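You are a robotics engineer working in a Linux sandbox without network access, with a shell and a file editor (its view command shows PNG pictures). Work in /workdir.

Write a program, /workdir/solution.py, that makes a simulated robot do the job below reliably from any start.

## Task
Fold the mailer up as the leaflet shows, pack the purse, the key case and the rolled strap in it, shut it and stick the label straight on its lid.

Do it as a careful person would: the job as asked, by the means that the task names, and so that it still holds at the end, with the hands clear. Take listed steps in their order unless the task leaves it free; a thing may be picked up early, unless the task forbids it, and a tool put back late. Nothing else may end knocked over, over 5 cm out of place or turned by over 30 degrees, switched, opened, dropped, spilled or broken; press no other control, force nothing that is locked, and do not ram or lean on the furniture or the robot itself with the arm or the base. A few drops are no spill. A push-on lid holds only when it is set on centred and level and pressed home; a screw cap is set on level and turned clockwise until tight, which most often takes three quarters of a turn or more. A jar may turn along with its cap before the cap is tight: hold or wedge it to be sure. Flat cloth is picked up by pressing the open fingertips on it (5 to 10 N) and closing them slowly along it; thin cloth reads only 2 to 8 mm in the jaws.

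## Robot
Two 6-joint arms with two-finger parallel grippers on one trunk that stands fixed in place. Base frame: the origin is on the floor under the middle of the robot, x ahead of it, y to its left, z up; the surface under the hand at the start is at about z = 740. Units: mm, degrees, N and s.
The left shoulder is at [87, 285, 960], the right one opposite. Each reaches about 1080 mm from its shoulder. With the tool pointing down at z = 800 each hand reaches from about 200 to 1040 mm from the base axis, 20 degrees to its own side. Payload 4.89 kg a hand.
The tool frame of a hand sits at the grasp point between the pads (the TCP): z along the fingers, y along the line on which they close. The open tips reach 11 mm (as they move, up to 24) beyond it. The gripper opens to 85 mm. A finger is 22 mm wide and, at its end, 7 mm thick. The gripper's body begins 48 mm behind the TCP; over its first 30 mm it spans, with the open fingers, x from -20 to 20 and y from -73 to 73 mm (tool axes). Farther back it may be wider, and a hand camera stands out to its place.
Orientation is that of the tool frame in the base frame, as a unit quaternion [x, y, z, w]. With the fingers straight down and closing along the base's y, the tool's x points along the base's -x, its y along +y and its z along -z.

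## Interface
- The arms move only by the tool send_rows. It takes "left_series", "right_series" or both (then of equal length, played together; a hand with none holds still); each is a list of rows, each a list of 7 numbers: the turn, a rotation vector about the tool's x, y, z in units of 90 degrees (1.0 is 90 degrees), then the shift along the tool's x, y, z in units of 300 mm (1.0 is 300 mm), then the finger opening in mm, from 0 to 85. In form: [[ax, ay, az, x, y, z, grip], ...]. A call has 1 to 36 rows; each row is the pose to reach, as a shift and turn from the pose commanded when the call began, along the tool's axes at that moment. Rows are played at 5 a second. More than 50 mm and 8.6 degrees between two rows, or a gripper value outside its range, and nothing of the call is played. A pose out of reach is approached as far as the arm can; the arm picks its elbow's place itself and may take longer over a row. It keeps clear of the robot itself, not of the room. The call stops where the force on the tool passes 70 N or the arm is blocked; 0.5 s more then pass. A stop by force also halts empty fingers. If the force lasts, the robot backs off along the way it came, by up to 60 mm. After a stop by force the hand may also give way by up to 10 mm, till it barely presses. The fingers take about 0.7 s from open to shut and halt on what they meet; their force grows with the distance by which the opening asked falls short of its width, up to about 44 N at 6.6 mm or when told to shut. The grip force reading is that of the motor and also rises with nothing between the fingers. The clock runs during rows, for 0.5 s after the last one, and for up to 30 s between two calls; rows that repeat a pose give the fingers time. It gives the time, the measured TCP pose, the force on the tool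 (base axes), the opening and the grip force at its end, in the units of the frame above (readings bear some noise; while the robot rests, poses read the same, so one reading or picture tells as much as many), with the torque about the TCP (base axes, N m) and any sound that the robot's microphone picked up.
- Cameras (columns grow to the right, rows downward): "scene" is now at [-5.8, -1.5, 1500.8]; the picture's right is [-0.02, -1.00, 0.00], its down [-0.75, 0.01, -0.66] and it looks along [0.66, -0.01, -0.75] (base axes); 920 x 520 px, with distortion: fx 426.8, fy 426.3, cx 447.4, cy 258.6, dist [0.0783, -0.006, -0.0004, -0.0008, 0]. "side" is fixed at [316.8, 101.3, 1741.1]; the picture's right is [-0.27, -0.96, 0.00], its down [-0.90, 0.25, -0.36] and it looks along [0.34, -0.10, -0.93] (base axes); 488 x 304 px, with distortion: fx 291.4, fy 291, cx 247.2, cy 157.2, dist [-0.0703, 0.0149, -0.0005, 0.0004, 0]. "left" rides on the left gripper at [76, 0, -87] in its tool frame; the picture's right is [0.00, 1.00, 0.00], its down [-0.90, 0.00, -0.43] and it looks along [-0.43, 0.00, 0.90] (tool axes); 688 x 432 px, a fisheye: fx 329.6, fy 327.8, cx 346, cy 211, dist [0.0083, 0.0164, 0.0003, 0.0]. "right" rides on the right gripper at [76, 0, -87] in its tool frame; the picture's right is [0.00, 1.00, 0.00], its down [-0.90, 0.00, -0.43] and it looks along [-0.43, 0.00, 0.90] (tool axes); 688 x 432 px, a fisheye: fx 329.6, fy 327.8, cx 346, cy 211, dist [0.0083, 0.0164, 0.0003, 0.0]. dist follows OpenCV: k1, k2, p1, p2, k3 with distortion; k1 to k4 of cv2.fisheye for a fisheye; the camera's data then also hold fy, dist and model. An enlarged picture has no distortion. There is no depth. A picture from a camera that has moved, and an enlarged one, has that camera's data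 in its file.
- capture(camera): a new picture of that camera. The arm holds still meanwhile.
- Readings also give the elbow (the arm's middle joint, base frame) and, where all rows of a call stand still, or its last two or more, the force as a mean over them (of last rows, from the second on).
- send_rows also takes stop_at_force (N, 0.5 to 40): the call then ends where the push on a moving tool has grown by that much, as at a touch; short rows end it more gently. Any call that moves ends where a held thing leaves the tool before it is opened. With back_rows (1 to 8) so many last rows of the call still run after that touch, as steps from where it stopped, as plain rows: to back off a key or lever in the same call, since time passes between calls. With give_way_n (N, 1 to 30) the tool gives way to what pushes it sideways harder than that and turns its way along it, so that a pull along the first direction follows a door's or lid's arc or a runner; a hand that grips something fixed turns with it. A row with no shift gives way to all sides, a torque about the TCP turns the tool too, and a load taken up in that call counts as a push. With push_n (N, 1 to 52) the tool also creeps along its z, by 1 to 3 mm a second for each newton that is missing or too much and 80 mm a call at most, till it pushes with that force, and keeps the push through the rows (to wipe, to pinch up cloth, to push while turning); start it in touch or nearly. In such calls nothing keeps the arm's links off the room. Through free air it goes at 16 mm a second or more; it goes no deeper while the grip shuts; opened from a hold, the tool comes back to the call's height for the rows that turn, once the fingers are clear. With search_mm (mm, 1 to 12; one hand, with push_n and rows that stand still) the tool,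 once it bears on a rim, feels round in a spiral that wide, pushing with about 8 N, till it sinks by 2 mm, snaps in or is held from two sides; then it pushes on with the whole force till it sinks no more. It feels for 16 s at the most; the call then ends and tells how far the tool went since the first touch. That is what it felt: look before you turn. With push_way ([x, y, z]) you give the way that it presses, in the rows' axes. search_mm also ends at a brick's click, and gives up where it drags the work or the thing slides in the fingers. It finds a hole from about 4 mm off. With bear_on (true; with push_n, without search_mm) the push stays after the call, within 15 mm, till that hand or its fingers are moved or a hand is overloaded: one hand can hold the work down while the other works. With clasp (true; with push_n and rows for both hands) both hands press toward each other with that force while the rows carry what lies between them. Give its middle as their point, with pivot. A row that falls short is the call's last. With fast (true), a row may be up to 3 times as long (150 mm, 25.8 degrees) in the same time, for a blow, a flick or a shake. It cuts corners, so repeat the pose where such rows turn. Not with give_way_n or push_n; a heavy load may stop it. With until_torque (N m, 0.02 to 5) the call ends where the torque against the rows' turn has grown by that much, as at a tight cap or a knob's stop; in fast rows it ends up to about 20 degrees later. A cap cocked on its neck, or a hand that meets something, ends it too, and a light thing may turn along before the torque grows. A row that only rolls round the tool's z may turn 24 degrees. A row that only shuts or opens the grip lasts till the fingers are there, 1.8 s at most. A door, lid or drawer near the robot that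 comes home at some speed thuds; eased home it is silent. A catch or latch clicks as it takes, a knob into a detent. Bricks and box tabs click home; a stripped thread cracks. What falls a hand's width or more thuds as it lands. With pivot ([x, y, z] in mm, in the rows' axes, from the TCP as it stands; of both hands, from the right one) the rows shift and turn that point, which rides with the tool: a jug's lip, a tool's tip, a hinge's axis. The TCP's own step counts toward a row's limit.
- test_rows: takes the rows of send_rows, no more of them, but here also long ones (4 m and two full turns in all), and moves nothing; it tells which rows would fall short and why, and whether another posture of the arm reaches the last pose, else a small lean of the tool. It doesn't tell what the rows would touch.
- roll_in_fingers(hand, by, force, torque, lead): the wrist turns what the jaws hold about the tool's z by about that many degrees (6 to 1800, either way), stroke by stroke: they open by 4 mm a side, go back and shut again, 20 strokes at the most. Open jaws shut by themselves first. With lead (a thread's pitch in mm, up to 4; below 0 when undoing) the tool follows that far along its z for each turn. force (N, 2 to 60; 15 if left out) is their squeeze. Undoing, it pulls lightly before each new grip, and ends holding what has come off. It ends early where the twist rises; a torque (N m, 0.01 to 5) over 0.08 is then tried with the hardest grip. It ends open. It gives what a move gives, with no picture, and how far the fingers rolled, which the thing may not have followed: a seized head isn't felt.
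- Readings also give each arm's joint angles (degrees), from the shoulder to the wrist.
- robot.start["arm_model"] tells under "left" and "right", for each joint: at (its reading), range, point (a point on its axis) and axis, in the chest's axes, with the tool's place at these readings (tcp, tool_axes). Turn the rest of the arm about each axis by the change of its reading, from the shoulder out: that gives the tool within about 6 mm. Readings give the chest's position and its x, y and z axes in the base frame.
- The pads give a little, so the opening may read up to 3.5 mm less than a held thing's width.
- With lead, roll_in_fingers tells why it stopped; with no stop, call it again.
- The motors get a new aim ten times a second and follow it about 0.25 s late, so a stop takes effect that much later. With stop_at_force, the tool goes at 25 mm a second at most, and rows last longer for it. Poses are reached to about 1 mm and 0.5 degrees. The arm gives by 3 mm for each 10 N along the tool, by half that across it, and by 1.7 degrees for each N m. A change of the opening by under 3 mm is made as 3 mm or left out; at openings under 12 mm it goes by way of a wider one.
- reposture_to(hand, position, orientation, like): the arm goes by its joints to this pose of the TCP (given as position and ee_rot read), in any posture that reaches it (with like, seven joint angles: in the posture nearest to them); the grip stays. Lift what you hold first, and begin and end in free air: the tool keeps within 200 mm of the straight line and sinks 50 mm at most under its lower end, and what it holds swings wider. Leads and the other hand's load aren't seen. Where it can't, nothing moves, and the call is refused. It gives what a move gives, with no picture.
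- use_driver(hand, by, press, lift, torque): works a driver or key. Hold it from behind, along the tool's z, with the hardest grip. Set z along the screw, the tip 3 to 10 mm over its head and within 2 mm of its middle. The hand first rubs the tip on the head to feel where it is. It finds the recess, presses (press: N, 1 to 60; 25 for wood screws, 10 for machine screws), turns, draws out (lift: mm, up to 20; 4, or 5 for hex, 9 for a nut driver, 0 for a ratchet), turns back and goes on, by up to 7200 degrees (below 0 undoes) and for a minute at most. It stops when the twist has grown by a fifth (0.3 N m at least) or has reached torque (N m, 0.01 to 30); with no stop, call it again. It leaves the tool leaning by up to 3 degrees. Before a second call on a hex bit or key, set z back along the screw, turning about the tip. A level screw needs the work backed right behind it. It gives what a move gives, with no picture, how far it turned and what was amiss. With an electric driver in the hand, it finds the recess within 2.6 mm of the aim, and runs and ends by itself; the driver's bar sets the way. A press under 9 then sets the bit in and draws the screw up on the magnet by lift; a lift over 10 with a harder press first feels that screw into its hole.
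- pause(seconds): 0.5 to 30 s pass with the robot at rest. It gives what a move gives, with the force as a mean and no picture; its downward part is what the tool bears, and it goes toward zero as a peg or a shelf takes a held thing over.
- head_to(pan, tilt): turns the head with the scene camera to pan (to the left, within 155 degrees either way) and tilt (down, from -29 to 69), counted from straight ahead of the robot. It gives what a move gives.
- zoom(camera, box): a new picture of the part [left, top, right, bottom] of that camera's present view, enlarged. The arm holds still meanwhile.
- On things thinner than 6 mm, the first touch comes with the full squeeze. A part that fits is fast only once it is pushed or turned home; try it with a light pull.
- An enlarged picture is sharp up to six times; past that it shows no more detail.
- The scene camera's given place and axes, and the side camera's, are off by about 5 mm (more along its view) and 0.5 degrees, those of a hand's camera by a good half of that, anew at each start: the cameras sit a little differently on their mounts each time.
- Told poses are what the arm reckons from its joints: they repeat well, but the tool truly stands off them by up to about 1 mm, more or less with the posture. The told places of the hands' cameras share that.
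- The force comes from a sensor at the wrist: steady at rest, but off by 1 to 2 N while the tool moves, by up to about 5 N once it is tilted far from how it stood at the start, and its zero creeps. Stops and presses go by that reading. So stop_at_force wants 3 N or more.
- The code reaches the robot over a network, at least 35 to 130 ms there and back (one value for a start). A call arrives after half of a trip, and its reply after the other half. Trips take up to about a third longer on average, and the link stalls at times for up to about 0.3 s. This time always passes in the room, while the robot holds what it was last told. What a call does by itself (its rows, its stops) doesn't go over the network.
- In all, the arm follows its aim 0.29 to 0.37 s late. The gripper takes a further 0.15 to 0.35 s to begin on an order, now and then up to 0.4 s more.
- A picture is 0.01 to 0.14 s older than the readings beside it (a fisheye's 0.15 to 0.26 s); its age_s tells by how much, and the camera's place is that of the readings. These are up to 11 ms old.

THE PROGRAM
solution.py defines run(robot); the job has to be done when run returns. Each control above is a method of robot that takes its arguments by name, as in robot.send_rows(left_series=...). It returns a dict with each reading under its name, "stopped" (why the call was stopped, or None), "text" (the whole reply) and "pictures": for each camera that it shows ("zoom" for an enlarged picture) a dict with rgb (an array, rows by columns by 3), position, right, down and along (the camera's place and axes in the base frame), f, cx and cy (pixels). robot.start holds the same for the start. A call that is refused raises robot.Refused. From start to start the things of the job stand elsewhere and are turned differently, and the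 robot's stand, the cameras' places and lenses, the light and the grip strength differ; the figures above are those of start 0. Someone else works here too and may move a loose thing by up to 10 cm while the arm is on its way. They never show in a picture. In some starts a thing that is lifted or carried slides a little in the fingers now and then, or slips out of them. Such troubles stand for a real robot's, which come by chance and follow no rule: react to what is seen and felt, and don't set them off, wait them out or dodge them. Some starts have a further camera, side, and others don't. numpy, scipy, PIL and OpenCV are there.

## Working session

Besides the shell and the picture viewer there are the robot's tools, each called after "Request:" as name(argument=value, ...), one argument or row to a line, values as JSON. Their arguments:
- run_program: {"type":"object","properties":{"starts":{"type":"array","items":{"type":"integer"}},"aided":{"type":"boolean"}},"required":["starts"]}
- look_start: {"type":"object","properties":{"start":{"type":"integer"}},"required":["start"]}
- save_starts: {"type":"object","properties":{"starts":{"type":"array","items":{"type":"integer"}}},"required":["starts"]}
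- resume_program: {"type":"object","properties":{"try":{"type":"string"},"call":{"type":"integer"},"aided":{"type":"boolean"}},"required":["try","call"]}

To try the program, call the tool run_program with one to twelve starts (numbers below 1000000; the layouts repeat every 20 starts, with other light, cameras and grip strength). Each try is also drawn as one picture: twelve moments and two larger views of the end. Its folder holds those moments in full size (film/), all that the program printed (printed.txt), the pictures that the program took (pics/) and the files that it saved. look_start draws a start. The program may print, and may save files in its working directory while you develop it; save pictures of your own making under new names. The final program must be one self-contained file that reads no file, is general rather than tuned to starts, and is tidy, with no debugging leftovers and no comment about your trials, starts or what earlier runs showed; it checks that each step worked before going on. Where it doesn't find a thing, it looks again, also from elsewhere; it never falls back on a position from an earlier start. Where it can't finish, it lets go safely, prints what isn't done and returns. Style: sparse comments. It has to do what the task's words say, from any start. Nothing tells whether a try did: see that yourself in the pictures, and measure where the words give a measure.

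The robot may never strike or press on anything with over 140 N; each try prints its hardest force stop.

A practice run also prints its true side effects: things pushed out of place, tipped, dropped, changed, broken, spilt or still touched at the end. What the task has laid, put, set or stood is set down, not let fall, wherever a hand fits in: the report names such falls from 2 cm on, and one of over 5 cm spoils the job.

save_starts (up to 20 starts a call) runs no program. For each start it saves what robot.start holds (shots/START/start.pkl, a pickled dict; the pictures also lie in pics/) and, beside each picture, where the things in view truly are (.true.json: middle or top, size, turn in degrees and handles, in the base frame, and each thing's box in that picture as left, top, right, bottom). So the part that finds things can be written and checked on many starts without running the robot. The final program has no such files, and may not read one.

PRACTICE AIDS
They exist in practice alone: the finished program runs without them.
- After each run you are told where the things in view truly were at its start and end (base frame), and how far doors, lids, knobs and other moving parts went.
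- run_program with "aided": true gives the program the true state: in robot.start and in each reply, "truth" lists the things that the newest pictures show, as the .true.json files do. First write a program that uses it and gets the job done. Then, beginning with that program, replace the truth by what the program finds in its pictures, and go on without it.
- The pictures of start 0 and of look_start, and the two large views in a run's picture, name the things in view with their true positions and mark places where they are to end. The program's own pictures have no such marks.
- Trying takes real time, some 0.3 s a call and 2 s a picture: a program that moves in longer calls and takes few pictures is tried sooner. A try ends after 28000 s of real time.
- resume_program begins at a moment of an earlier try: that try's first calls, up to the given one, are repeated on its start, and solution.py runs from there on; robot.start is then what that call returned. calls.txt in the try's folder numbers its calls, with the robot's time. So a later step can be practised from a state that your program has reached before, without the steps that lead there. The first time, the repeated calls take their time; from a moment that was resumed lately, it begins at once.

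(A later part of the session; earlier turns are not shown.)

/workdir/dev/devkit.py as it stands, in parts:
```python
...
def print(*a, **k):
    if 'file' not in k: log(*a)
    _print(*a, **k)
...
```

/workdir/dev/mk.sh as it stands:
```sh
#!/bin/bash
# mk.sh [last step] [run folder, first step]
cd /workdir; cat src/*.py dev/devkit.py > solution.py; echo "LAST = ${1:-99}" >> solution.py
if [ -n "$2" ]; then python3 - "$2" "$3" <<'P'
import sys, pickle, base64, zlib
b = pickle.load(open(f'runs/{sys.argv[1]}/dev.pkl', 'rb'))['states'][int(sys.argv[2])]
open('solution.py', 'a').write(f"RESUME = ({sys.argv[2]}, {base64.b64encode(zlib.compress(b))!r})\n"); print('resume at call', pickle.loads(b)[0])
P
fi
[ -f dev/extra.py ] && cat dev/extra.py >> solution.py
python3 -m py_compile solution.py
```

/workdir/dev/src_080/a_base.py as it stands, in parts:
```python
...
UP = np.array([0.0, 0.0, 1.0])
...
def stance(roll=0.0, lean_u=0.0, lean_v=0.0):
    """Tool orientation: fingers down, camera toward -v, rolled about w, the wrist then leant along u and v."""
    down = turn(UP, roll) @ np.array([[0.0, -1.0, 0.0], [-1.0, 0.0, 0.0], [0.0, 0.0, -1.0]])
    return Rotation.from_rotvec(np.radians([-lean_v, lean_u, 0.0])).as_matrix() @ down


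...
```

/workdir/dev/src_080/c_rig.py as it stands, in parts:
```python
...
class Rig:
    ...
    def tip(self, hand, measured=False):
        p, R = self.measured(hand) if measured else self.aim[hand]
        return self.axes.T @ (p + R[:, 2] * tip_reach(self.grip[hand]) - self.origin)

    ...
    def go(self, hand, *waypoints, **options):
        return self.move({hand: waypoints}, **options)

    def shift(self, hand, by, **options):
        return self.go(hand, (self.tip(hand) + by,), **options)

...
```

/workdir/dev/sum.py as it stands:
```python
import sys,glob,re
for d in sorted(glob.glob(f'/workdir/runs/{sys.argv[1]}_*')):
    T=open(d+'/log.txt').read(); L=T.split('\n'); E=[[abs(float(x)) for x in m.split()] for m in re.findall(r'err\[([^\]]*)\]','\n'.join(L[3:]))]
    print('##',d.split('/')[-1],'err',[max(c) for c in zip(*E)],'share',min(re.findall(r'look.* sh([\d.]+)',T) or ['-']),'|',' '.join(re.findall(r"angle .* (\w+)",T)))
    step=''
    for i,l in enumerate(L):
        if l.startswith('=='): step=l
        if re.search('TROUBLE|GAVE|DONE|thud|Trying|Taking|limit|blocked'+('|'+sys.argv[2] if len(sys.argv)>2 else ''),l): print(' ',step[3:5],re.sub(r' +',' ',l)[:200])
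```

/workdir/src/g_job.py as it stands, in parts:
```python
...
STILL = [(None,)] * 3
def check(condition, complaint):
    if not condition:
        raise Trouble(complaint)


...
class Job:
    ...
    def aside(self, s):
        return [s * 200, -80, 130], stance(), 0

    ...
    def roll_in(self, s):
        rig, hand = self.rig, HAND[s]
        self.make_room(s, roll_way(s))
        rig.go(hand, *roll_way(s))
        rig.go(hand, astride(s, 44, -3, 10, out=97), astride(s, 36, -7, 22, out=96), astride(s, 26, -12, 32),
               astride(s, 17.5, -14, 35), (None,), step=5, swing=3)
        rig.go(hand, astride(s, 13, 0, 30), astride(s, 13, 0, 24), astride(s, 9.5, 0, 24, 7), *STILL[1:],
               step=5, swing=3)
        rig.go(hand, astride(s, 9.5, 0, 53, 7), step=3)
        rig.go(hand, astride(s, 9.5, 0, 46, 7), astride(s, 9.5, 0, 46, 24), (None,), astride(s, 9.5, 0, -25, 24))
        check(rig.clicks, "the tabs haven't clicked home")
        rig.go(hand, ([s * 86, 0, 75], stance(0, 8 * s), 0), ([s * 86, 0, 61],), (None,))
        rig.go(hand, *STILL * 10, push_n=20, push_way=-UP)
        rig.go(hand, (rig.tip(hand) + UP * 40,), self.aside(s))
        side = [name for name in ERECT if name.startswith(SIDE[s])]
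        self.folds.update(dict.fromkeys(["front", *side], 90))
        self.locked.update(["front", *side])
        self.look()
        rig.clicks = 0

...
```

```bash
cd /workdir && mv dev/extra.py dev/extra_spoil2.py && python3 - <<'E'
p='/workdir/src/g_job.py'; s=open(p).read()
s=s.replace('''        check(rig.clicks, "the tabs haven't clicked home")
        rig.go(hand, ([s * 86, 0, 75], stance(0, 8 * s), 0), ([s * 86, 0, 61],), (None,))
        rig.go(hand, *STILL * 10, push_n=20, push_way=-UP)
        rig.go(hand, (rig.tip(hand) + UP * 40,), self.aside(s))
''','''        rig.go(hand, ([s * 86, 0, 75], stance(), 0), ([s * 86, 0, 61],), (None,))
        rig.go(hand, *STILL * 10, push_n=20, push_way=-UP)
        rig.go(hand, (rig.tip(hand) + UP * 40,), self.aside(s))
        check(rig.clicks, "the tabs haven't clicked home")
''')
open(p,'w').write(s)
E
grep -n 'stance(0, 8' dev/src_061/g_job.py dev/s*.py | cut -c1-200; dev/mk.sh
```

```text
dev/src_061/g_job.py:298:        rig.go(hand, ([s * 86, 0, 75], stance(0, 8 * s), 0), ([s * 86, 0, 61],), (None,))
dev/s1.py:54:    R = stance(0, 8, -40)
dev/s1.py:55:    Rf = lambda a: stance(0, 8, np.interp(a, [110, 160], [-40, -25]))
```

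Request:
run_program(
  starts=[141008,64002,163019,174000,185004,196011,207014,218017],
  aided=true,
)

```text
start 141008: the program ran to its end; ended at 637 s after 249 calls; force stops 0; side effects: none; picture: runs/084_start141008/film.png
truly, at the start (base frame, mm): mailer middle [672.0, -120.0, 741.0], turned -95.0 degrees; purse middle [753.0, 269.0, 758.0], turned -90.0 degrees; mailer inside top [676.0, -120.0, 743.0], turned -95.0 degrees; key case middle [837.0, 260.0, 758.0], turned -101.0 degrees; rolled strap middle [922.0, 252.0, 759.0], turned 84.0 degrees; label middle [773.0, -428.0, 815.0], turned -102.0 degrees; mailer right wall top middle [659.0, -271.0, 741.0], turned to 0.0 degrees (shut 90.0, open 0.0); mailer right inner wall middle [656.0, -301.0, 741.0], turned to 0.0 degrees (shut 90.0, open 0.0); mailer right outer wall middle [662.0, -240.0, 741.0], turned to -0.0 degrees (shut 90.0, open 0.0); mailer right front ear middle [583.0, -226.0, 741.0], turned to -0.0 degrees (shut 90.0, open 0.0); mailer right back ear middle [742.0, -240.0, 741.0], turned to 0.0 degrees (shut 90.0, open 0.0); mailer front wall middle [591.0, -112.0, 741.0], turned to -0.0 degrees (shut 90.0, open 0.0); mailer back wall middle [754.0, -127.0, 741.0], turned to -0.0 degrees (shut 90.0, open 0.0); mailer right lid wing middle [825.0, -235.0, 741.0], turned to 0.0 degrees (shut 90.0, open 0.0); label feeder middle [832.0, -440.0, 777.0], turned -102.0 degrees; mailer lid middle [833.0, -134.0, 741.0], turned to -0.0 degrees (shut 90.0, open 0.0)
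truly, at the end (base frame, mm): mailer middle [651.0, 6.0, 741.0], turned -90.0 degrees; purse middle [633.0, 46.0, 752.0], turned -180.0 degrees; mailer inside top [655.0, 6.0, 743.0], turned -90.0 degrees; key case middle [684.0, 8.0, 752.0], turned -90.0 degrees; rolled strap middle [636.0, -28.0, 753.0], turned 83.0 degrees; label middle [652.0, -13.0, 796.0], turned -89.0 degrees; label feeder middle [832.0, -440.0, 777.0], turned -102.0 degrees; mailer left wall top middle [651.0, 96.0, 796.0], turned to 92.6 degrees (shut 90.0, open 0.0); mailer right wall top middle [651.0, -84.0, 796.0], turned to 92.6 degrees (shut 90.0, open 0.0)
truly, parts that move: mailer right wall top turns from 90 (shut) to 0 (open) degrees: 0 at the start, 0 to 94.1 on the way, 92.6 at the end; mailer right inner wall turns from 90 (shut) to 0 (open) degrees: 0 at the start, -0.1 to 109.2 on the way, 86.6 at the end; mailer right outer wall turns from 90 (shut) to 0 (open) degrees: -0 at the start, -0 to 90.4 on the way, 89.5 at the end; mailer right front ear turns from 90 (shut) to 0 (open) degrees: -0 at the start, -19.7 to 90 on the way, 89.5 at the end; mailer right back ear turns from 90 (shut) to 0 (open) degrees: 0 at the start, -31.2 to 90 on the way, 89.5 at the end; mailer front wall turns from 90 (shut) to 0 (open) degrees: -0 at the start, -0 to 143.3 on the way, 89.4 at the end; mailer back wall turns from 90 (shut) to 0 (open) degrees: -0 at the start, -0 to 148.9 on the way, 91 at the end; mailer right lid wing turns from 90 (shut) to 0 (open) degrees: 0 at the start, 0 to 163.8 on the way, 94.9 at the end

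start 64002: the program ran to its end; ended at 601 s after 251 calls; force stops 0; side effects: none; picture: runs/084_start64002/film.png
truly, at the start (base frame, mm): mailer middle [637.0, -108.0, 741.0], turned -124.0 degrees; purse middle [776.0, 301.0, 758.0], turned 106.0 degrees; mailer inside top [641.0, -111.0, 743.0], turned -124.0 degrees; key case middle [693.0, 287.0, 758.0], turned 95.0 degrees; rolled strap middle [609.0, 272.0, 759.0], turned -80.0 degrees; label middle [649.0, -373.0, 815.0], turned -119.0 degrees; mailer right back ear middle [640.0, -247.0, 741.0], turned to 0.0 degrees (shut 90.0, open 0.0); mailer right lid wing middle [714.0, -284.0, 741.0], turned to 0.0 degrees (shut 90.0, open 0.0); mailer back wall middle [705.0, -154.0, 741.0], turned to -0.0 degrees (shut 90.0, open 0.0); mailer lid middle [771.0, -199.0, 741.0], turned to -0.0 degrees (shut 90.0, open 0.0); label feeder middle [702.0, -402.0, 777.0], turned -119.0 degrees; order board middle [693.0, 287.0, 744.0], turned 100.0 degrees; mailer right outer wall middle [569.0, -209.0, 741.0], turned to -0.0 degrees (shut 90.0, open 0.0); mailer right wall top middle [552.0, -234.0, 741.0], turned to 0.0 degrees (shut 90.0, open 0.0); mailer tuck flap middle [834.0, -242.0, 741.0], turned to -0.0 degrees (shut 90.0, open 0.0); mailer right inner wall middle [535.0, -259.0, 741.0], turned to 0.0 degrees (shut 90.0, open 0.0)
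truly, at the end (base frame, mm): mailer middle [553.0, 8.0, 741.0], turned -90.0 degrees; purse middle [536.0, 47.0, 752.0], turned -180.0 degrees; mailer inside top [557.0, 8.0, 743.0], turned -90.0 degrees; key case middle [587.0, 8.0, 752.0], turned 90.0 degrees; rolled strap middle [535.0, -26.0, 753.0], turned -80.0 degrees; label middle [553.0, -11.0, 796.0], turned -90.0 degrees; label feeder middle [702.0, -402.0, 777.0], turned -119.0 degrees; order board middle [693.0, 287.0, 744.0], turned 100.0 degrees; mailer left wall top middle [553.0, 99.0, 796.0], turned to 92.5 degrees (shut 90.0, open 0.0); mailer right wall top middle [552.0, -82.0, 796.0], turned to 92.2 degrees (shut 90.0, open 0.0); mailer left outer wall middle [553.0, 102.0, 769.0], turned to 89.5 degrees (shut 90.0, open 0.0); mailer left front ear middle [522.0, 99.0, 768.0], turned to 89.5 degrees (shut 90.0, open 0.0); flannel middle [846.0, 495.0, 761.0], its own corners [[867.0, 484.0, 741.0], [771.0, 517.0, 741.0], [902.0, 422.0, 769.0], [976.0, 438.0, 745.0]], 25% lying open; mailer left inner wall middle [553.0, 95.0, 769.0], turned to 86.7 degrees (shut 90.0, open 0.0); mailer left back ear middle [583.0, 98.0, 767.0], turned to 89.5 degrees (shut 90.0, open 0.0); mailer left lid wing middle [554.0, 89.0, 774.0], turned to 95.3 degrees (shut 90.0, open 0.0)
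truly, parts that move: mailer right back ear turns from 90 (shut) to 0 (open) degrees: 0 at the start, -27.8 to 90 on the way, 89.5 at the end; mailer right lid wing turns from 90 (shut) to 0 (open) degrees: 0 at the start, 0 to 165.5 on the way, 95.5 at the end; mailer back wall turns from 90 (shut) to 0 (open) degrees: -0 at the start, -0 to 147.8 on the way, 91 at the end; mailer lid turns from 90 (shut) to 0 (open) degrees: -0 at the start, -4.5 to 91.5 on the way, 91.5 at the end; mailer right outer wall turns from 90 (shut) to 0 (open) degrees: -0 at the start, -0 to 90.4 on the way, 89.5 at the end; mailer right wall top turns from 90 (shut) to 0 (open) degrees: 0 at the start, 0 to 93.9 on the way, 92.2 at the end; mailer tuck flap turns from 90 (shut) to 0 (open) degrees: -0 at the start, -0 to 119.9 on the way, 88 at the end; mailer right inner wall turns from 90 (shut) to 0 (open) degrees: 0 at the start, 0 to 106.4 on the way, 87.1 at the end

start 163019: the program ran to its end; ended at 615 s after 255 calls; force stops 0; side effects: none; picture: runs/084_start163019/film.png
truly, at the start (base frame, mm): mailer middle [697.0, -22.0, 741.0], turned -123.0 degrees; purse middle [722.0, 445.0, 758.0], turned 176.0 degrees; mailer inside top [700.0, -24.0, 743.0], turned -123.0 degrees; key case middle [707.0, 361.0, 758.0], turned 165.0 degrees; rolled strap middle [692.0, 278.0, 759.0], turned -10.0 degrees; label middle [666.0, -299.0, 815.0], turned -126.0 degrees; mailer right front ear middle [568.0, -74.0, 741.0], turned to -0.0 degrees (shut 90.0, open 0.0); mailer right wall top middle [614.0, -150.0, 741.0], turned to 0.0 degrees (shut 90.0, open 0.0); mailer right inner wall middle [598.0, -175.0, 741.0], turned to 0.0 degrees (shut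 90.0, open 0.0); mailer right outer wall middle [631.0, -124.0, 741.0], turned to -0.0 degrees (shut 90.0, open 0.0); mailer right back ear middle [702.0, -161.0, 741.0], turned to 0.0 degrees (shut 90.0, open 0.0); mailer front wall middle [629.0, 22.0, 741.0], turned to 0.0 degrees (shut 90.0, open 0.0); order board middle [707.0, 361.0, 744.0], turned 170.0 degrees; mailer back wall middle [765.0, -67.0, 741.0], turned to -0.0 degrees (shut 90.0, open 0.0); mailer right lid wing middle [778.0, -196.0, 741.0], turned to 0.0 degrees (shut 90.0, open 0.0); label feeder middle [715.0, -335.0, 777.0], turned -126.0 degrees
truly, at the end (base frame, mm): mailer middle [596.0, 8.0, 741.0], turned -90.0 degrees; purse middle [578.0, 45.0, 752.0], turned -180.0 degrees; mailer inside top [600.0, 8.0, 743.0], turned -90.0 degrees; key case middle [631.0, 7.0, 752.0], turned 90.0 degrees; rolled strap middle [580.0, -28.0, 753.0], turned -10.0 degrees; label middle [596.0, -13.0, 796.0], turned -90.0 degrees; label feeder middle [715.0, -335.0, 777.0], turned -126.0 degrees; order board middle [707.0, 361.0, 744.0], turned 170.0 degrees; mailer left wall top middle [596.0, 98.0, 796.0], turned to 92.6 degrees (shut 90.0, open 0.0); mailer right wall top middle [596.0, -82.0, 797.0], turned to 89.8 degrees (shut 90.0, open 0.0); mailer left outer wall middle [596.0, 101.0, 769.0], turned to 89.5 degrees (shut 90.0, open 0.0); mailer left front ear middle [565.0, 98.0, 768.0], turned to 89.5 degrees (shut 90.0, open 0.0); mailer left inner wall middle [596.0, 94.0, 769.0], turned to 86.7 degrees (shut 90.0, open 0.0)
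truly, parts that move: mailer right front ear turns from 90 (shut) to 0 (open) degrees: -0 at the start, -23.2 to 89.9 on the way, 89.5 at the end; mailer right wall top turns from 90 (shut) to 0 (open) degrees: 0 at the start, 0 to 91.4 on the way, 89.8 at the end; mailer right inner wall turns from 90 (shut) to 0 (open) degrees: 0 at the start, 0 to 109.9 on the way, 89.4 at the end; mailer right outer wall turns from 90 (shut) to 0 (open) degrees: -0 at the start, -0 to 90.4 on the way, 89.5 at the end; mailer right back ear turns from 90 (shut) to 0 (open) degrees: 0 at the start, -27.8 to 89.9 on the way, 89.5 at the end; mailer front wall turns from 90 (shut) to 0 (open) degrees: 0 at the start, 0 to 144.6 on the way, 89.4 at the end; mailer back wall turns from 90 (shut) to 0 (open) degrees: -0 at the start, -0 to 148.1 on the way, 91 at the end; mailer right lid wing turns from 90 (shut) to 0 (open) degrees: 0 at the start, 0 to 161 on the way, 93.1 at the end

start 174000: the program ran to its end; ended at 626 s after 254 calls; force stops 0; side effects: none; picture: runs/084_start174000/film.png
truly, at the start (base frame, mm): mailer middle [637.0, 42.0, 741.0], turned -81.0 degrees; purse middle [617.0, 347.0, 758.0], turned -77.0 degrees; mailer inside top [641.0, 43.0, 743.0], turned -81.0 degrees; key case middle [702.0, 357.0, 758.0], turned -88.0 degrees; rolled strap middle [786.0, 366.0, 759.0], turned 97.0 degrees; label middle [633.0, -272.0, 815.0], turned -82.0 degrees; mailer right front ear middle [575.0, -82.0, 741.0], turned to -0.0 degrees (shut 90.0, open 0.0); mailer right outer wall middle [655.0, -77.0, 741.0], turned to -0.0 degrees (shut 90.0, open 0.0); mailer right wall top middle [660.0, -108.0, 741.0], turned to 0.0 degrees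 (shut 90.0, open 0.0); mailer right inner wall middle [665.0, -138.0, 741.0], turned to 0.0 degrees (shut 90.0, open 0.0); mailer front wall middle [557.0, 30.0, 741.0], turned to -0.0 degrees (shut 90.0, open 0.0); label feeder middle [692.0, -263.0, 777.0], turned -82.0 degrees; mailer right back ear middle [734.0, -58.0, 741.0], turned to 0.0 degrees (shut 90.0, open 0.0); mailer back wall middle [718.0, 54.0, 741.0], turned to -0.0 degrees (shut 90.0, open 0.0); order board middle [702.0, 357.0, 744.0], turned -83.0 degrees; mailer left front ear middle [541.0, 142.0, 741.0], turned to -0.0 degrees (shut 90.0, open 0.0)
truly, at the end (base frame, mm): mailer middle [596.0, 7.0, 741.0], turned -90.0 degrees; purse middle [580.0, 45.0, 752.0], turned 0.0 degrees; mailer inside top [600.0, 7.0, 743.0], turned -90.0 degrees; key case middle [631.0, 7.0, 752.0], turned -90.0 degrees; rolled strap middle [580.0, -27.0, 753.0], turned 96.0 degrees; label middle [596.0, -12.0, 796.0], turned -90.0 degrees; label feeder middle [692.0, -263.0, 777.0], turned -82.0 degrees; order board middle [702.0, 357.0, 744.0], turned -83.0 degrees; mailer left wall top middle [597.0, 97.0, 797.0], turned to 90.5 degrees (shut 90.0, open 0.0); mailer right wall top middle [596.0, -83.0, 796.0], turned to 92.3 degrees (shut 90.0, open 0.0); mailer left outer wall middle [597.0, 100.0, 769.0], turned to 89.5 degrees (shut 90.0, open 0.0); mailer left front ear middle [566.0, 97.0, 768.0], turned to 89.5 degrees (shut 90.0, open 0.0)
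truly, parts that move: mailer right front ear turns from 90 (shut) to 0 (open) degrees: -0 at the start, -20.1 to 90.2 on the way, 89.5 at the end; mailer right outer wall turns from 90 (shut) to 0 (open) degrees: -0 at the start, -0 to 90.5 on the way, 89.5 at the end; mailer right wall top turns from 90 (shut) to 0 (open) degrees: 0 at the start, 0 to 94 on the way, 92.3 at the end; mailer right inner wall turns from 90 (shut) to 0 (open) degrees: 0 at the start, 0 to 110.7 on the way, 87 at the end; mailer front wall turns from 90 (shut) to 0 (open) degrees: -0 at the start, -0 to 143.4 on the way, 89.4 at the end; mailer right back ear turns from 90 (shut) to 0 (open) degrees: 0 at the start, -27.8 to 90.2 on the way, 89.5 at the end; mailer back wall turns from 90 (shut) to 0 (open) degrees: -0 at the start, -0 to 148.2 on the way, 91 at the end; mailer left front ear turns from 90 (shut) to 0 (open) degrees: -0 at the start, -20.1 to 89.7 on the way, 89.5 at the end

start 185004: the program ran to its end; ended at 637 s after 259 calls; force stops 0; side effects: none; picture: runs/084_start185004/film.png
truly, at the start (base frame, mm): mailer middle [619.0, 61.0, 741.0], turned -128.0 degrees; purse middle [660.0, 383.0, 758.0], turned -84.0 degrees; mailer inside top [622.0, 58.0, 743.0], turned -128.0 degrees; key case middle [745.0, 384.0, 758.0], turned -95.0 degrees; rolled strap middle [830.0, 385.0, 759.0], turned 90.0 degrees; label middle [576.0, -242.0, 815.0], turned -90.0 degrees; mailer right back ear middle [612.0, -78.0, 741.0], turned to 0.0 degrees (shut 90.0, open 0.0); mailer right lid wing middle [684.0, -119.0, 741.0], turned to 0.0 degrees (shut 90.0, open 0.0); label feeder middle [636.0, -241.0, 777.0], turned -90.0 degrees; mailer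 right outer wall middle [544.0, -35.0, 741.0], turned to -0.0 degrees (shut 90.0, open 0.0); mailer back wall middle [683.0, 11.0, 741.0], turned to -0.0 degrees (shut 90.0, open 0.0); mailer right wall top middle [525.0, -59.0, 741.0], turned to 0.0 degrees (shut 90.0, open 0.0); mailer lid middle [746.0, -38.0, 741.0], turned to -0.0 degrees (shut 90.0, open 0.0); mailer right inner wall middle [507.0, -83.0, 741.0], turned to 0.0 degrees (shut 90.0, open 0.0); mailer tuck flap middle [806.0, -85.0, 741.0], turned to -0.0 degrees (shut 90.0, open 0.0); mailer right front ear middle [486.0, 20.0, 741.0], turned to -0.0 degrees (shut 90.0, open 0.0)
truly, at the end (base frame, mm): mailer middle [500.0, 7.0, 741.0], turned -90.0 degrees; purse middle [482.0, 43.0, 752.0], turned 0.0 degrees; mailer inside top [504.0, 7.0, 743.0], turned -90.0 degrees; key case middle [535.0, 6.0, 752.0], turned -90.0 degrees; rolled strap middle [485.0, -29.0, 753.0], turned 90.0 degrees; label middle [500.0, -14.0, 796.0], turned -90.0 degrees; label feeder middle [636.0, -241.0, 777.0], turned -90.0 degrees; order board middle [745.0, 384.0, 744.0], turned -90.0 degrees; mailer left wall top middle [500.0, 97.0, 796.0], turned to 92.8 degrees (shut 90.0, open 0.0); mailer right wall top middle [500.0, -84.0, 796.0], turned to 92.5 degrees (shut 90.0, open 0.0); flannel middle [796.0, 595.0, 761.0], its own corners [[817.0, 584.0, 741.0], [721.0, 617.0, 741.0], [852.0, 522.0, 769.0], [926.0, 538.0, 745.0]], 25% lying open; mailer left outer wall middle [500.0, 100.0, 769.0], turned to 89.5 degrees (shut 90.0, open 0.0); mailer left back ear middle [530.0, 97.0, 767.0], turned to 89.5 degrees (shut 90.0, open 0.0); mailer left inner wall middle [500.0, 93.0, 769.0], turned to 86.5 degrees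 (shut 90.0, open 0.0); mailer left lid wing middle [501.0, 87.0, 774.0], turned to 95.0 degrees (shut 90.0, open 0.0)
truly, parts that move: mailer right back ear turns from 90 (shut) to 0 (open) degrees: 0 at the start, -27.8 to 89.9 on the way, 89.5 at the end; mailer right lid wing turns from 90 (shut) to 0 (open) degrees: 0 at the start, 0 to 164.2 on the way, 95.1 at the end; mailer right outer wall turns from 90 (shut) to 0 (open) degrees: -0 at the start, -0 to 90.4 on the way, 89.5 at the end; mailer back wall turns from 90 (shut) to 0 (open) degrees: -0 at the start, -0 to 148 on the way, 91 at the end; mailer right wall top turns from 90 (shut) to 0 (open) degrees: 0 at the start, 0 to 94.1 on the way, 92.5 at the end; mailer lid turns from 90 (shut) to 0 (open) degrees: -0 at the start, -4.2 to 91.5 on the way, 91.5 at the end; mailer right inner wall turns from 90 (shut) to 0 (open) degrees: 0 at the start, 0 to 110.5 on the way, 86.7 at the end; mailer tuck flap turns from 90 (shut) to 0 (open) degrees: -0 at the start, -0 to 116.1 on the way, 88 at the end

start 196011: the program ran to its end; ended at 612 s after 247 calls; force stops 0; side effects: none; picture: runs/084_start196011/film.png
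truly, at the start (base frame, mm): mailer middle [639.0, 181.0, 741.0], turned -127.0 degrees; purse middle [747.0, 443.0, 758.0], turned 96.0 degrees; mailer inside top [642.0, 179.0, 743.0], turned -127.0 degrees; key case middle [662.0, 443.0, 758.0], turned 85.0 degrees; rolled strap middle [577.0, 444.0, 759.0], turned -90.0 degrees; label middle [596.0, -219.0, 815.0], turned -103.0 degrees; mailer right inner wall middle [530.0, 35.0, 741.0], turned to 0.0 degrees (shut 90.0, open 0.0); mailer right wall top middle [548.0, 59.0, 741.0], turned to 0.0 degrees (shut 90.0, open 0.0); mailer right back ear middle [635.0, 42.0, 741.0], turned to 0.0 degrees (shut 90.0, open 0.0); mailer right outer wall middle [566.0, 84.0, 741.0], turned to -0.0 degrees (shut 90.0, open 0.0); mailer right lid wing middle [708.0, 2.0, 741.0], turned to 0.0 degrees (shut 90.0, open 0.0); label feeder middle [655.0, -232.0, 777.0], turned -103.0 degrees; order board middle [662.0, 443.0, 744.0], turned 90.0 degrees; mailer right front ear middle [506.0, 138.0, 741.0], turned to -0.0 degrees (shut 90.0, open 0.0); mailer back wall middle [704.0, 132.0, 741.0], turned to -0.0 degrees (shut 90.0, open 0.0); mailer left front ear middle [642.0, 320.0, 741.0], turned to -0.0 degrees (shut 90.0, open 0.0)
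truly, at the end (base frame, mm): mailer middle [551.0, 31.0, 741.0], turned -90.0 degrees; purse middle [533.0, 69.0, 752.0], turned -180.0 degrees; mailer inside top [555.0, 31.0, 743.0], turned -90.0 degrees; key case middle [585.0, 32.0, 752.0], turned 90.0 degrees; rolled strap middle [535.0, -4.0, 753.0], turned -91.0 degrees; label middle [550.0, 12.0, 796.0], turned -90.0 degrees; order board middle [662.0, 443.0, 744.0], turned 90.0 degrees; label feeder middle [655.0, -232.0, 777.0], turned -103.0 degrees; mailer left wall top middle [550.0, 121.0, 796.0], turned to 93.6 degrees (shut 90.0, open 0.0); mailer left outer wall middle [550.0, 125.0, 769.0], turned to 89.5 degrees (shut 90.0, open 0.0); mailer left front ear middle [519.0, 121.0, 768.0], turned to 89.5 degrees (shut 90.0, open 0.0); mailer left inner wall middle [550.0, 117.0, 769.0], turned to 85.7 degrees (shut 90.0, open 0.0); mailer left back ear middle [580.0, 121.0, 767.0], turned to 89.5 degrees (shut 90.0, open 0.0); mailer left lid wing middle [551.0, 111.0, 774.0], turned to 94.9 degrees (shut 90.0, open 0.0)
truly, parts that move: mailer right inner wall turns from 90 (shut) to 0 (open) degrees: 0 at the start, 0 to 110.2 on the way, 86.8 at the end; mailer right wall top turns from 90 (shut) to 0 (open) degrees: 0 at the start, 0 to 93.9 on the way, 92.5 at the end; mailer right back ear turns from 90 (shut) to 0 (open) degrees: 0 at the start, -29.5 to 90 on the way, 89.5 at the end; mailer right outer wall turns from 90 (shut) to 0 (open) degrees: -0 at the start, -0.1 to 90.4 on the way, 89.5 at the end; mailer right lid wing turns from 90 (shut) to 0 (open) degrees: 0 at the start, 0 to 163.1 on the way, 94.5 at the end; mailer right front ear turns from 90 (shut) to 0 (open) degrees: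 -0 at the start, -23.5 to 90 on the way, 89.5 at the end; mailer back wall turns from 90 (shut) to 0 (open) degrees: -0 at the start, -0 to 148.6 on the way, 91 at the end; mailer left front ear turns from 90 (shut) to 0 (open) degrees: -0 at the start, -23.5 to 90 on the way, 89.5 at the end

start 207014: the program ran to its end; ended at 620 s after 253 calls; force stops 0; side effects: none; picture: runs/084_start207014/film.png
truly, at the start (base frame, mm): mailer middle [684.0, 69.0, 741.0], turned -105.0 degrees; purse middle [702.0, 385.0, 758.0], turned -81.0 degrees; mailer inside top [688.0, 68.0, 743.0], turned -105.0 degrees; key case middle [787.0, 389.0, 758.0], turned -92.0 degrees; rolled strap middle [872.0, 394.0, 759.0], turned 93.0 degrees; label middle [752.0, -240.0, 815.0], turned -94.0 degrees; mailer right wall top middle [644.0, -77.0, 741.0], turned to 0.0 degrees (shut 90.0, open 0.0); mailer right outer wall middle [652.0, -47.0, 741.0], turned to -0.0 degrees (shut 90.0, open 0.0); mailer right inner wall middle [636.0, -106.0, 741.0], turned to 0.0 degrees (shut 90.0, open 0.0); mailer right front ear middle [577.0, -19.0, 741.0], turned to -0.0 degrees (shut 90.0, open 0.0); mailer right back ear middle [731.0, -61.0, 741.0], turned to 0.0 degrees (shut 90.0, open 0.0); mailer front wall middle [606.0, 91.0, 741.0], turned to -0.0 degrees (shut 90.0, open 0.0); mailer back wall middle [763.0, 48.0, 741.0], turned to -0.0 degrees (shut 90.0, open 0.0); mailer right lid wing middle [814.0, -72.0, 741.0], turned to 0.0 degrees (shut 90.0, open 0.0); order board middle [787.0, 389.0, 744.0], turned -87.0 degrees; label feeder middle [811.0, -244.0, 777.0], turned -94.0 degrees
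truly, at the end (base frame, mm): mailer middle [649.0, 10.0, 741.0], turned -90.0 degrees; purse middle [629.0, 47.0, 752.0], turned -1.0 degrees; mailer inside top [653.0, 10.0, 743.0], turned -90.0 degrees; key case middle [681.0, 10.0, 752.0], turned -90.0 degrees; rolled strap middle [632.0, -24.0, 753.0], turned 92.0 degrees; label middle [647.0, -10.0, 796.0], turned -89.0 degrees; order board middle [787.0, 389.0, 744.0], turned -87.0 degrees; mailer left wall top middle [649.0, 100.0, 796.0], turned to 93.4 degrees (shut 90.0, open 0.0); label feeder middle [811.0, -244.0, 777.0], turned -94.0 degrees; mailer left front ear middle [618.0, 100.0, 768.0], turned to 89.5 degrees (shut 90.0, open 0.0)
truly, parts that move: mailer right wall top turns from 90 (shut) to 0 (open) degrees: 0 at the start, 0 to 94 on the way, 92.4 at the end; mailer right outer wall turns from 90 (shut) to 0 (open) degrees: -0 at the start, -0 to 90.4 on the way, 89.5 at the end; mailer right inner wall turns from 90 (shut) to 0 (open) degrees: 0 at the start, 0 to 104.4 on the way, 86.8 at the end; mailer right front ear turns from 90 (shut) to 0 (open) degrees: -0 at the start, -19.4 to 90 on the way, 89.5 at the end; mailer right back ear turns from 90 (shut) to 0 (open) degrees: 0 at the start, -27.8 to 90 on the way, 89.5 at the end; mailer front wall turns from 90 (shut) to 0 (open) degrees: -0 at the start, -0 to 143.2 on the way, 89.4 at the end; mailer back wall turns from 90 (shut) to 0 (open) degrees: -0 at the start, -0 to 148 on the way, 91 at the end; mailer right lid wing turns from 90 (shut) to 0 (open) degrees: 0 at the start, 0 to 163.3 on the way, 94.5 at the end

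start 218017: the program ran to its end; ended at 599 s after 245 calls; force stops 0; side effects: none; picture: runs/084_start218017/film.png
truly, at the start (base frame, mm): mailer middle [621.0, -69.0, 741.0], turned -94.0 degrees; purse middle [830.0, 273.0, 758.0], turned 99.0 degrees; mailer inside top [625.0, -70.0, 743.0], turned -94.0 degrees; key case middle [745.0, 269.0, 758.0], turned 88.0 degrees; rolled strap middle [660.0, 264.0, 759.0], turned -87.0 degrees; label middle [707.0, -266.0, 815.0], turned -120.0 degrees; mailer right front ear middle [532.0, -177.0, 741.0], turned to -0.0 degrees (shut 90.0, open 0.0); mailer front wall middle [540.0, -63.0, 741.0], turned to 0.0 degrees (shut 90.0, open 0.0); mailer right outer wall middle [612.0, -190.0, 741.0], turned to -0.0 degrees (shut 90.0, open 0.0); mailer right wall top middle [610.0, -221.0, 741.0], turned to 0.0 degrees (shut 90.0, open 0.0); mailer left inner wall middle [634.0, 112.0, 741.0], turned to 0.0 degrees (shut 90.0, open 0.0); mailer right inner wall middle [607.0, -251.0, 741.0], turned to 0.0 degrees (shut 90.0, open 0.0); mailer left wall top middle [632.0, 82.0, 741.0], turned to 0.0 degrees (shut 90.0, open 0.0); mailer right back ear middle [692.0, -188.0, 741.0], turned to 0.0 degrees (shut 90.0, open 0.0); mailer left front ear middle [549.0, 50.0, 741.0], turned to -0.0 degrees (shut 90.0, open 0.0); mailer back wall middle [702.0, -75.0, 741.0], turned to -0.0 degrees (shut 90.0, open 0.0)
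truly, at the end (base frame, mm): mailer middle [549.0, 6.0, 741.0], turned -89.0 degrees; purse middle [532.0, 46.0, 752.0], turned -179.0 degrees; mailer inside top [553.0, 6.0, 743.0], turned -89.0 degrees; key case middle [582.0, 9.0, 752.0], turned 91.0 degrees; rolled strap middle [533.0, -28.0, 753.0], turned -87.0 degrees; label middle [549.0, -13.0, 796.0], turned -90.0 degrees; label feeder middle [759.0, -296.0, 777.0], turned -120.0 degrees; order board middle [745.0, 269.0, 744.0], turned 93.0 degrees; mailer left wall top middle [548.0, 96.0, 797.0], turned to 89.5 degrees (shut 90.0, open 0.0); mailer right wall top middle [550.0, -84.0, 796.0], turned to 92.4 degrees (shut 90.0, open 0.0); mailer left outer wall middle [548.0, 100.0, 769.0], turned to 89.5 degrees (shut 90.0, open 0.0); flannel middle [846.0, 495.0, 761.0], its own corners [[867.0, 484.0, 741.0], [771.0, 517.0, 741.0], [902.0, 422.0, 769.0], [976.0, 438.0, 745.0]], 25% lying open; mailer left front ear middle [517.0, 96.0, 768.0], turned to 89.5 degrees (shut 90.0, open 0.0); mailer left inner wall middle [548.0, 93.0, 770.0], turned to 89.7 degrees (shut 90.0, open 0.0); mailer left back ear middle [578.0, 97.0, 767.0], turned to 89.5 degrees (shut 90.0, open 0.0); mailer left lid wing middle [549.0, 87.0, 774.0], turned to 93.8 degrees (shut 90.0, open 0.0)
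truly, parts that move: mailer right front ear turns from 90 (shut) to 0 (open) degrees: -0 at the start, -21.1 to 92.8 on the way, 89.5 at the end; mailer front wall turns from 90 (shut) to 0 (open) degrees: 0 at the start, 0 to 143.8 on the way, 89.4 at the end; mailer right outer wall turns from 90 (shut) to 0 (open) degrees: -0 at the start, -0 to 90.5 on the way, 89.5 at the end; mailer right wall top turns from 90 (shut) to 0 (open) degrees: 0 at the start, 0 to 94 on the way, 92.4 at the end; mailer left inner wall turns from 90 (shut) to 0 (open) degrees: 0 at the start, 0 to 107.8 on the way, 89.7 at the end; mailer right inner wall turns from 90 (shut) to 0 (open) degrees: 0 at the start, 0 to 110.8 on the way, 86.9 at the end; mailer left wall top turns from 90 (shut) to 0 (open) degrees: 0 at the start, -0.7 to 90.1 on the way, 89.5 at the end; mailer right back ear turns from 90 (shut) to 0 (open) degrees: 0 at the start, -32.7 to 91.2 on the way, 89.5 at the end
```

View /workdir/runs/084_start207014/film.png

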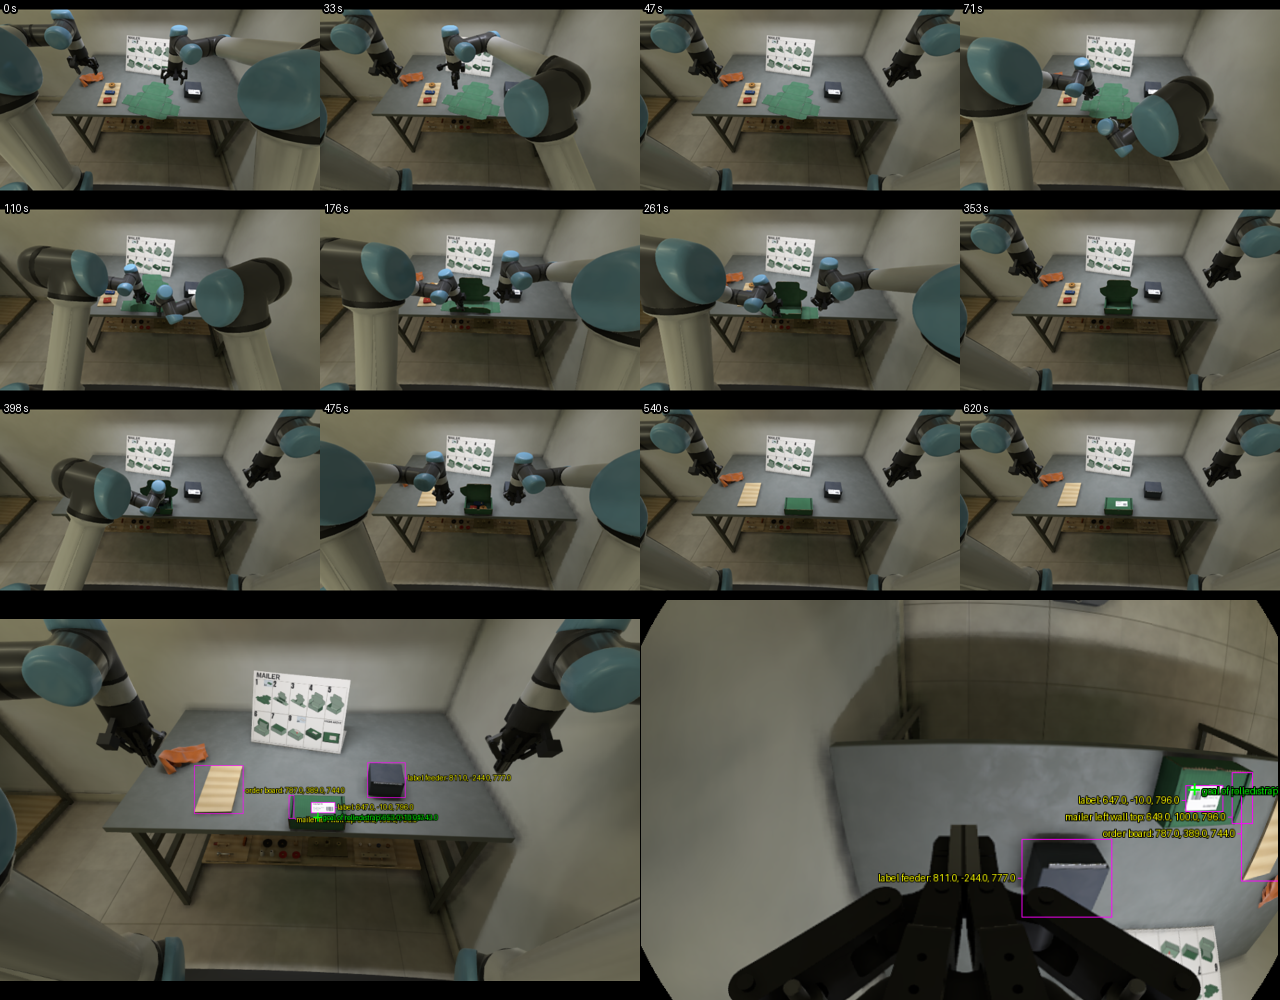

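```bash
cd /workdir && cp -r src dev/src_084 && python3 dev/sum.py 084 'label#.*scene' | cut -c1-150; awk 'length>120{print FILENAME": "FNR": "length}' src/*.py; python3 -m pyflakes --version; cat src/*.py > /tmp/all.py; python3 - <<'E'
import re,collections
s=open('/tmp/all.py').read()
for n in re.findall(r'def (\w+)',s)+re.findall(r'^([A-Z_]+)\b',s,re.M):
    if len(re.findall(r'\b'+n+r'\b',s))<3: print(n,len(re.findall(r'\b'+n+r'\b',s)),end='; ')
print(); print([l for l in s.split('\n') if 'alone' in l or 'measured' in l or '.shift(' in l])
E
```

```text
## 084_start141008 err [1.6, 2.4, 0.5] share 0.53 | 86 84 86 84 86 42 96 96 84
  21  label#226 scene [-0.9 0.5] 0.6 sh0.58 true [20.2 -0. 56. 0.9 3. ]
  22  label#249 scene [-1.1 1.3] 0.6 sh1.00 true [19.9 0.6 56. 1. 3. ]
  22 DONE 636.1
## 084_start163019 err [1.5, 1.4, 0.5] share 0.55 | 86 84 84 84 86 42 94 96 90
  21  label#232 scene [ 1.3 -1.5] 0.2 sh0.50 true [21. -1.7 56. -0.3 3. ]
  22  label#255 scene [ 1.1 -0.1] 0.3 sh1.00 true [20.4 -0.5 56. -0.1 3. ]
  22 DONE 613.6
## 084_start174000 err [1.4, 1.9, 0.6] share 0.54 | 86 82 86 84 86 42 94 96 90
  21  label#231 scene [-0.7 -0.6] -0.2 sh0.45 true [19.2 -0.4 56. -0. 3. ]
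  22  label#254 scene [-0.9 0.3] -0.1 sh1.00 true [19.4 -1.1 56. 0. 3. ]
  22 DONE 625.1
## 084_start185004 err [1.0, 1.7, 0.6] share 0.51 | 86 84 86 84 86 42 94 96 90
  21  label#236 scene [ 0.9 -1. ] -0.7 sh0.45 true [20.4 -1.1 56. -0.3 3. ]
  22  label#259 scene [0.7 0.2] -0.5 sh1.00 true [20.4 -1. 56. -0. 2. ]
  22 DONE 636.0
## 084_start196011 err [0.8, 2.5, 0.6] share 0.54 | 86 82 86 86 86 42 94 98 84
  21  label#224 scene [-0.3 -1. ] -0.5 sh0.43 true [19.7 -1.9 56. -0.6 3. ]
  22  label#247 scene [-0.5 -0.4] -0.5 sh1.00 true [19.2 -2.5 56. -0.6 3. ]
  22 DONE 611.6
## 084_start207014 err [1.0, 1.0, 0.5] share 0.56 | 86 84 86 84 84 42 96 96 90
  21  label#229 scene [ 0.2 -2.6] 0.9 sh0.44 true [20.3 -1.4 56. 0.9 3. ]
  22  label#253 scene [ 0. -1.9] 0.9 sh1.00 true [20. -1.3 56. 1.1 3. ]
  22 DONE 619.4
## 084_start218017 err [1.5, 1.5, 0.5] share 0.42 | 86 82 86 86 86 42 94 96 90
  21  label#222 scene [-0.9 0.2] -0.3 sh0.56 true [19.3 0.1 56. -0.7 3. ]
  22  label#245 scene [-1.1 0.8] -0.4 sh1.00 true [19.9 -0.6 56. -0.6 3. ]
  22 DONE 598.7
## 084_start64002 err [1.2, 2.1, 0.6] share 0.49 | 86 82 86 86 86 42 96 98 90
  21  label#228 scene [-0.3 0.3] 0.2 sh0.54 true [19.3 -0.1 56. 0.2 3. ]
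  22  label#251 scene [-0.3 0.9] 0.2 sh1.00 true [19. -0.7 56. 0.4 3. ]
  22 DONE 600.0
src/b_model.py: 56: 123
src/f_ways.py: 36: 125
inside 2; build_net 2; force 2; unwind 2; fold_angle 2; lid_angle 2; calibrate 2; front_way 2; front_ear_way 2; shut_way 2; swept 2; card_points 2; merit 2; crease_back 2; fold_front 2; fold_back 2; stand_back 2; set_back 2; put_in 2; fold_tuck 2; reopen 2; take_label 2; lay_label 2; smooth_label 2; withdraw 2; attempt 2; run 1; 
['        self.aim = {h: self.measured(h) for h in HANDS}', '    def measured(self, hand):', '    def tip(self, hand, measured=False):', '        p, R = self.measured(hand) if measured else self.aim[hand]', '        p, R = self.measured(hand)', 'def search(view, colour, shape, around, span, yaws, step, height=0.0, alone=True):', '        scores = cv2.matchTemplate(top, np.float32(body / body.sum() - alone * band / band.sum()), cv2.TM_CCORR)', '            p, R = rig.measured(hand)', '            p, R = self.rig.measured(camera)', '        rig.shift("right", [0, -24, 3], step=3)']
python3.13: No module named pyflakes
```

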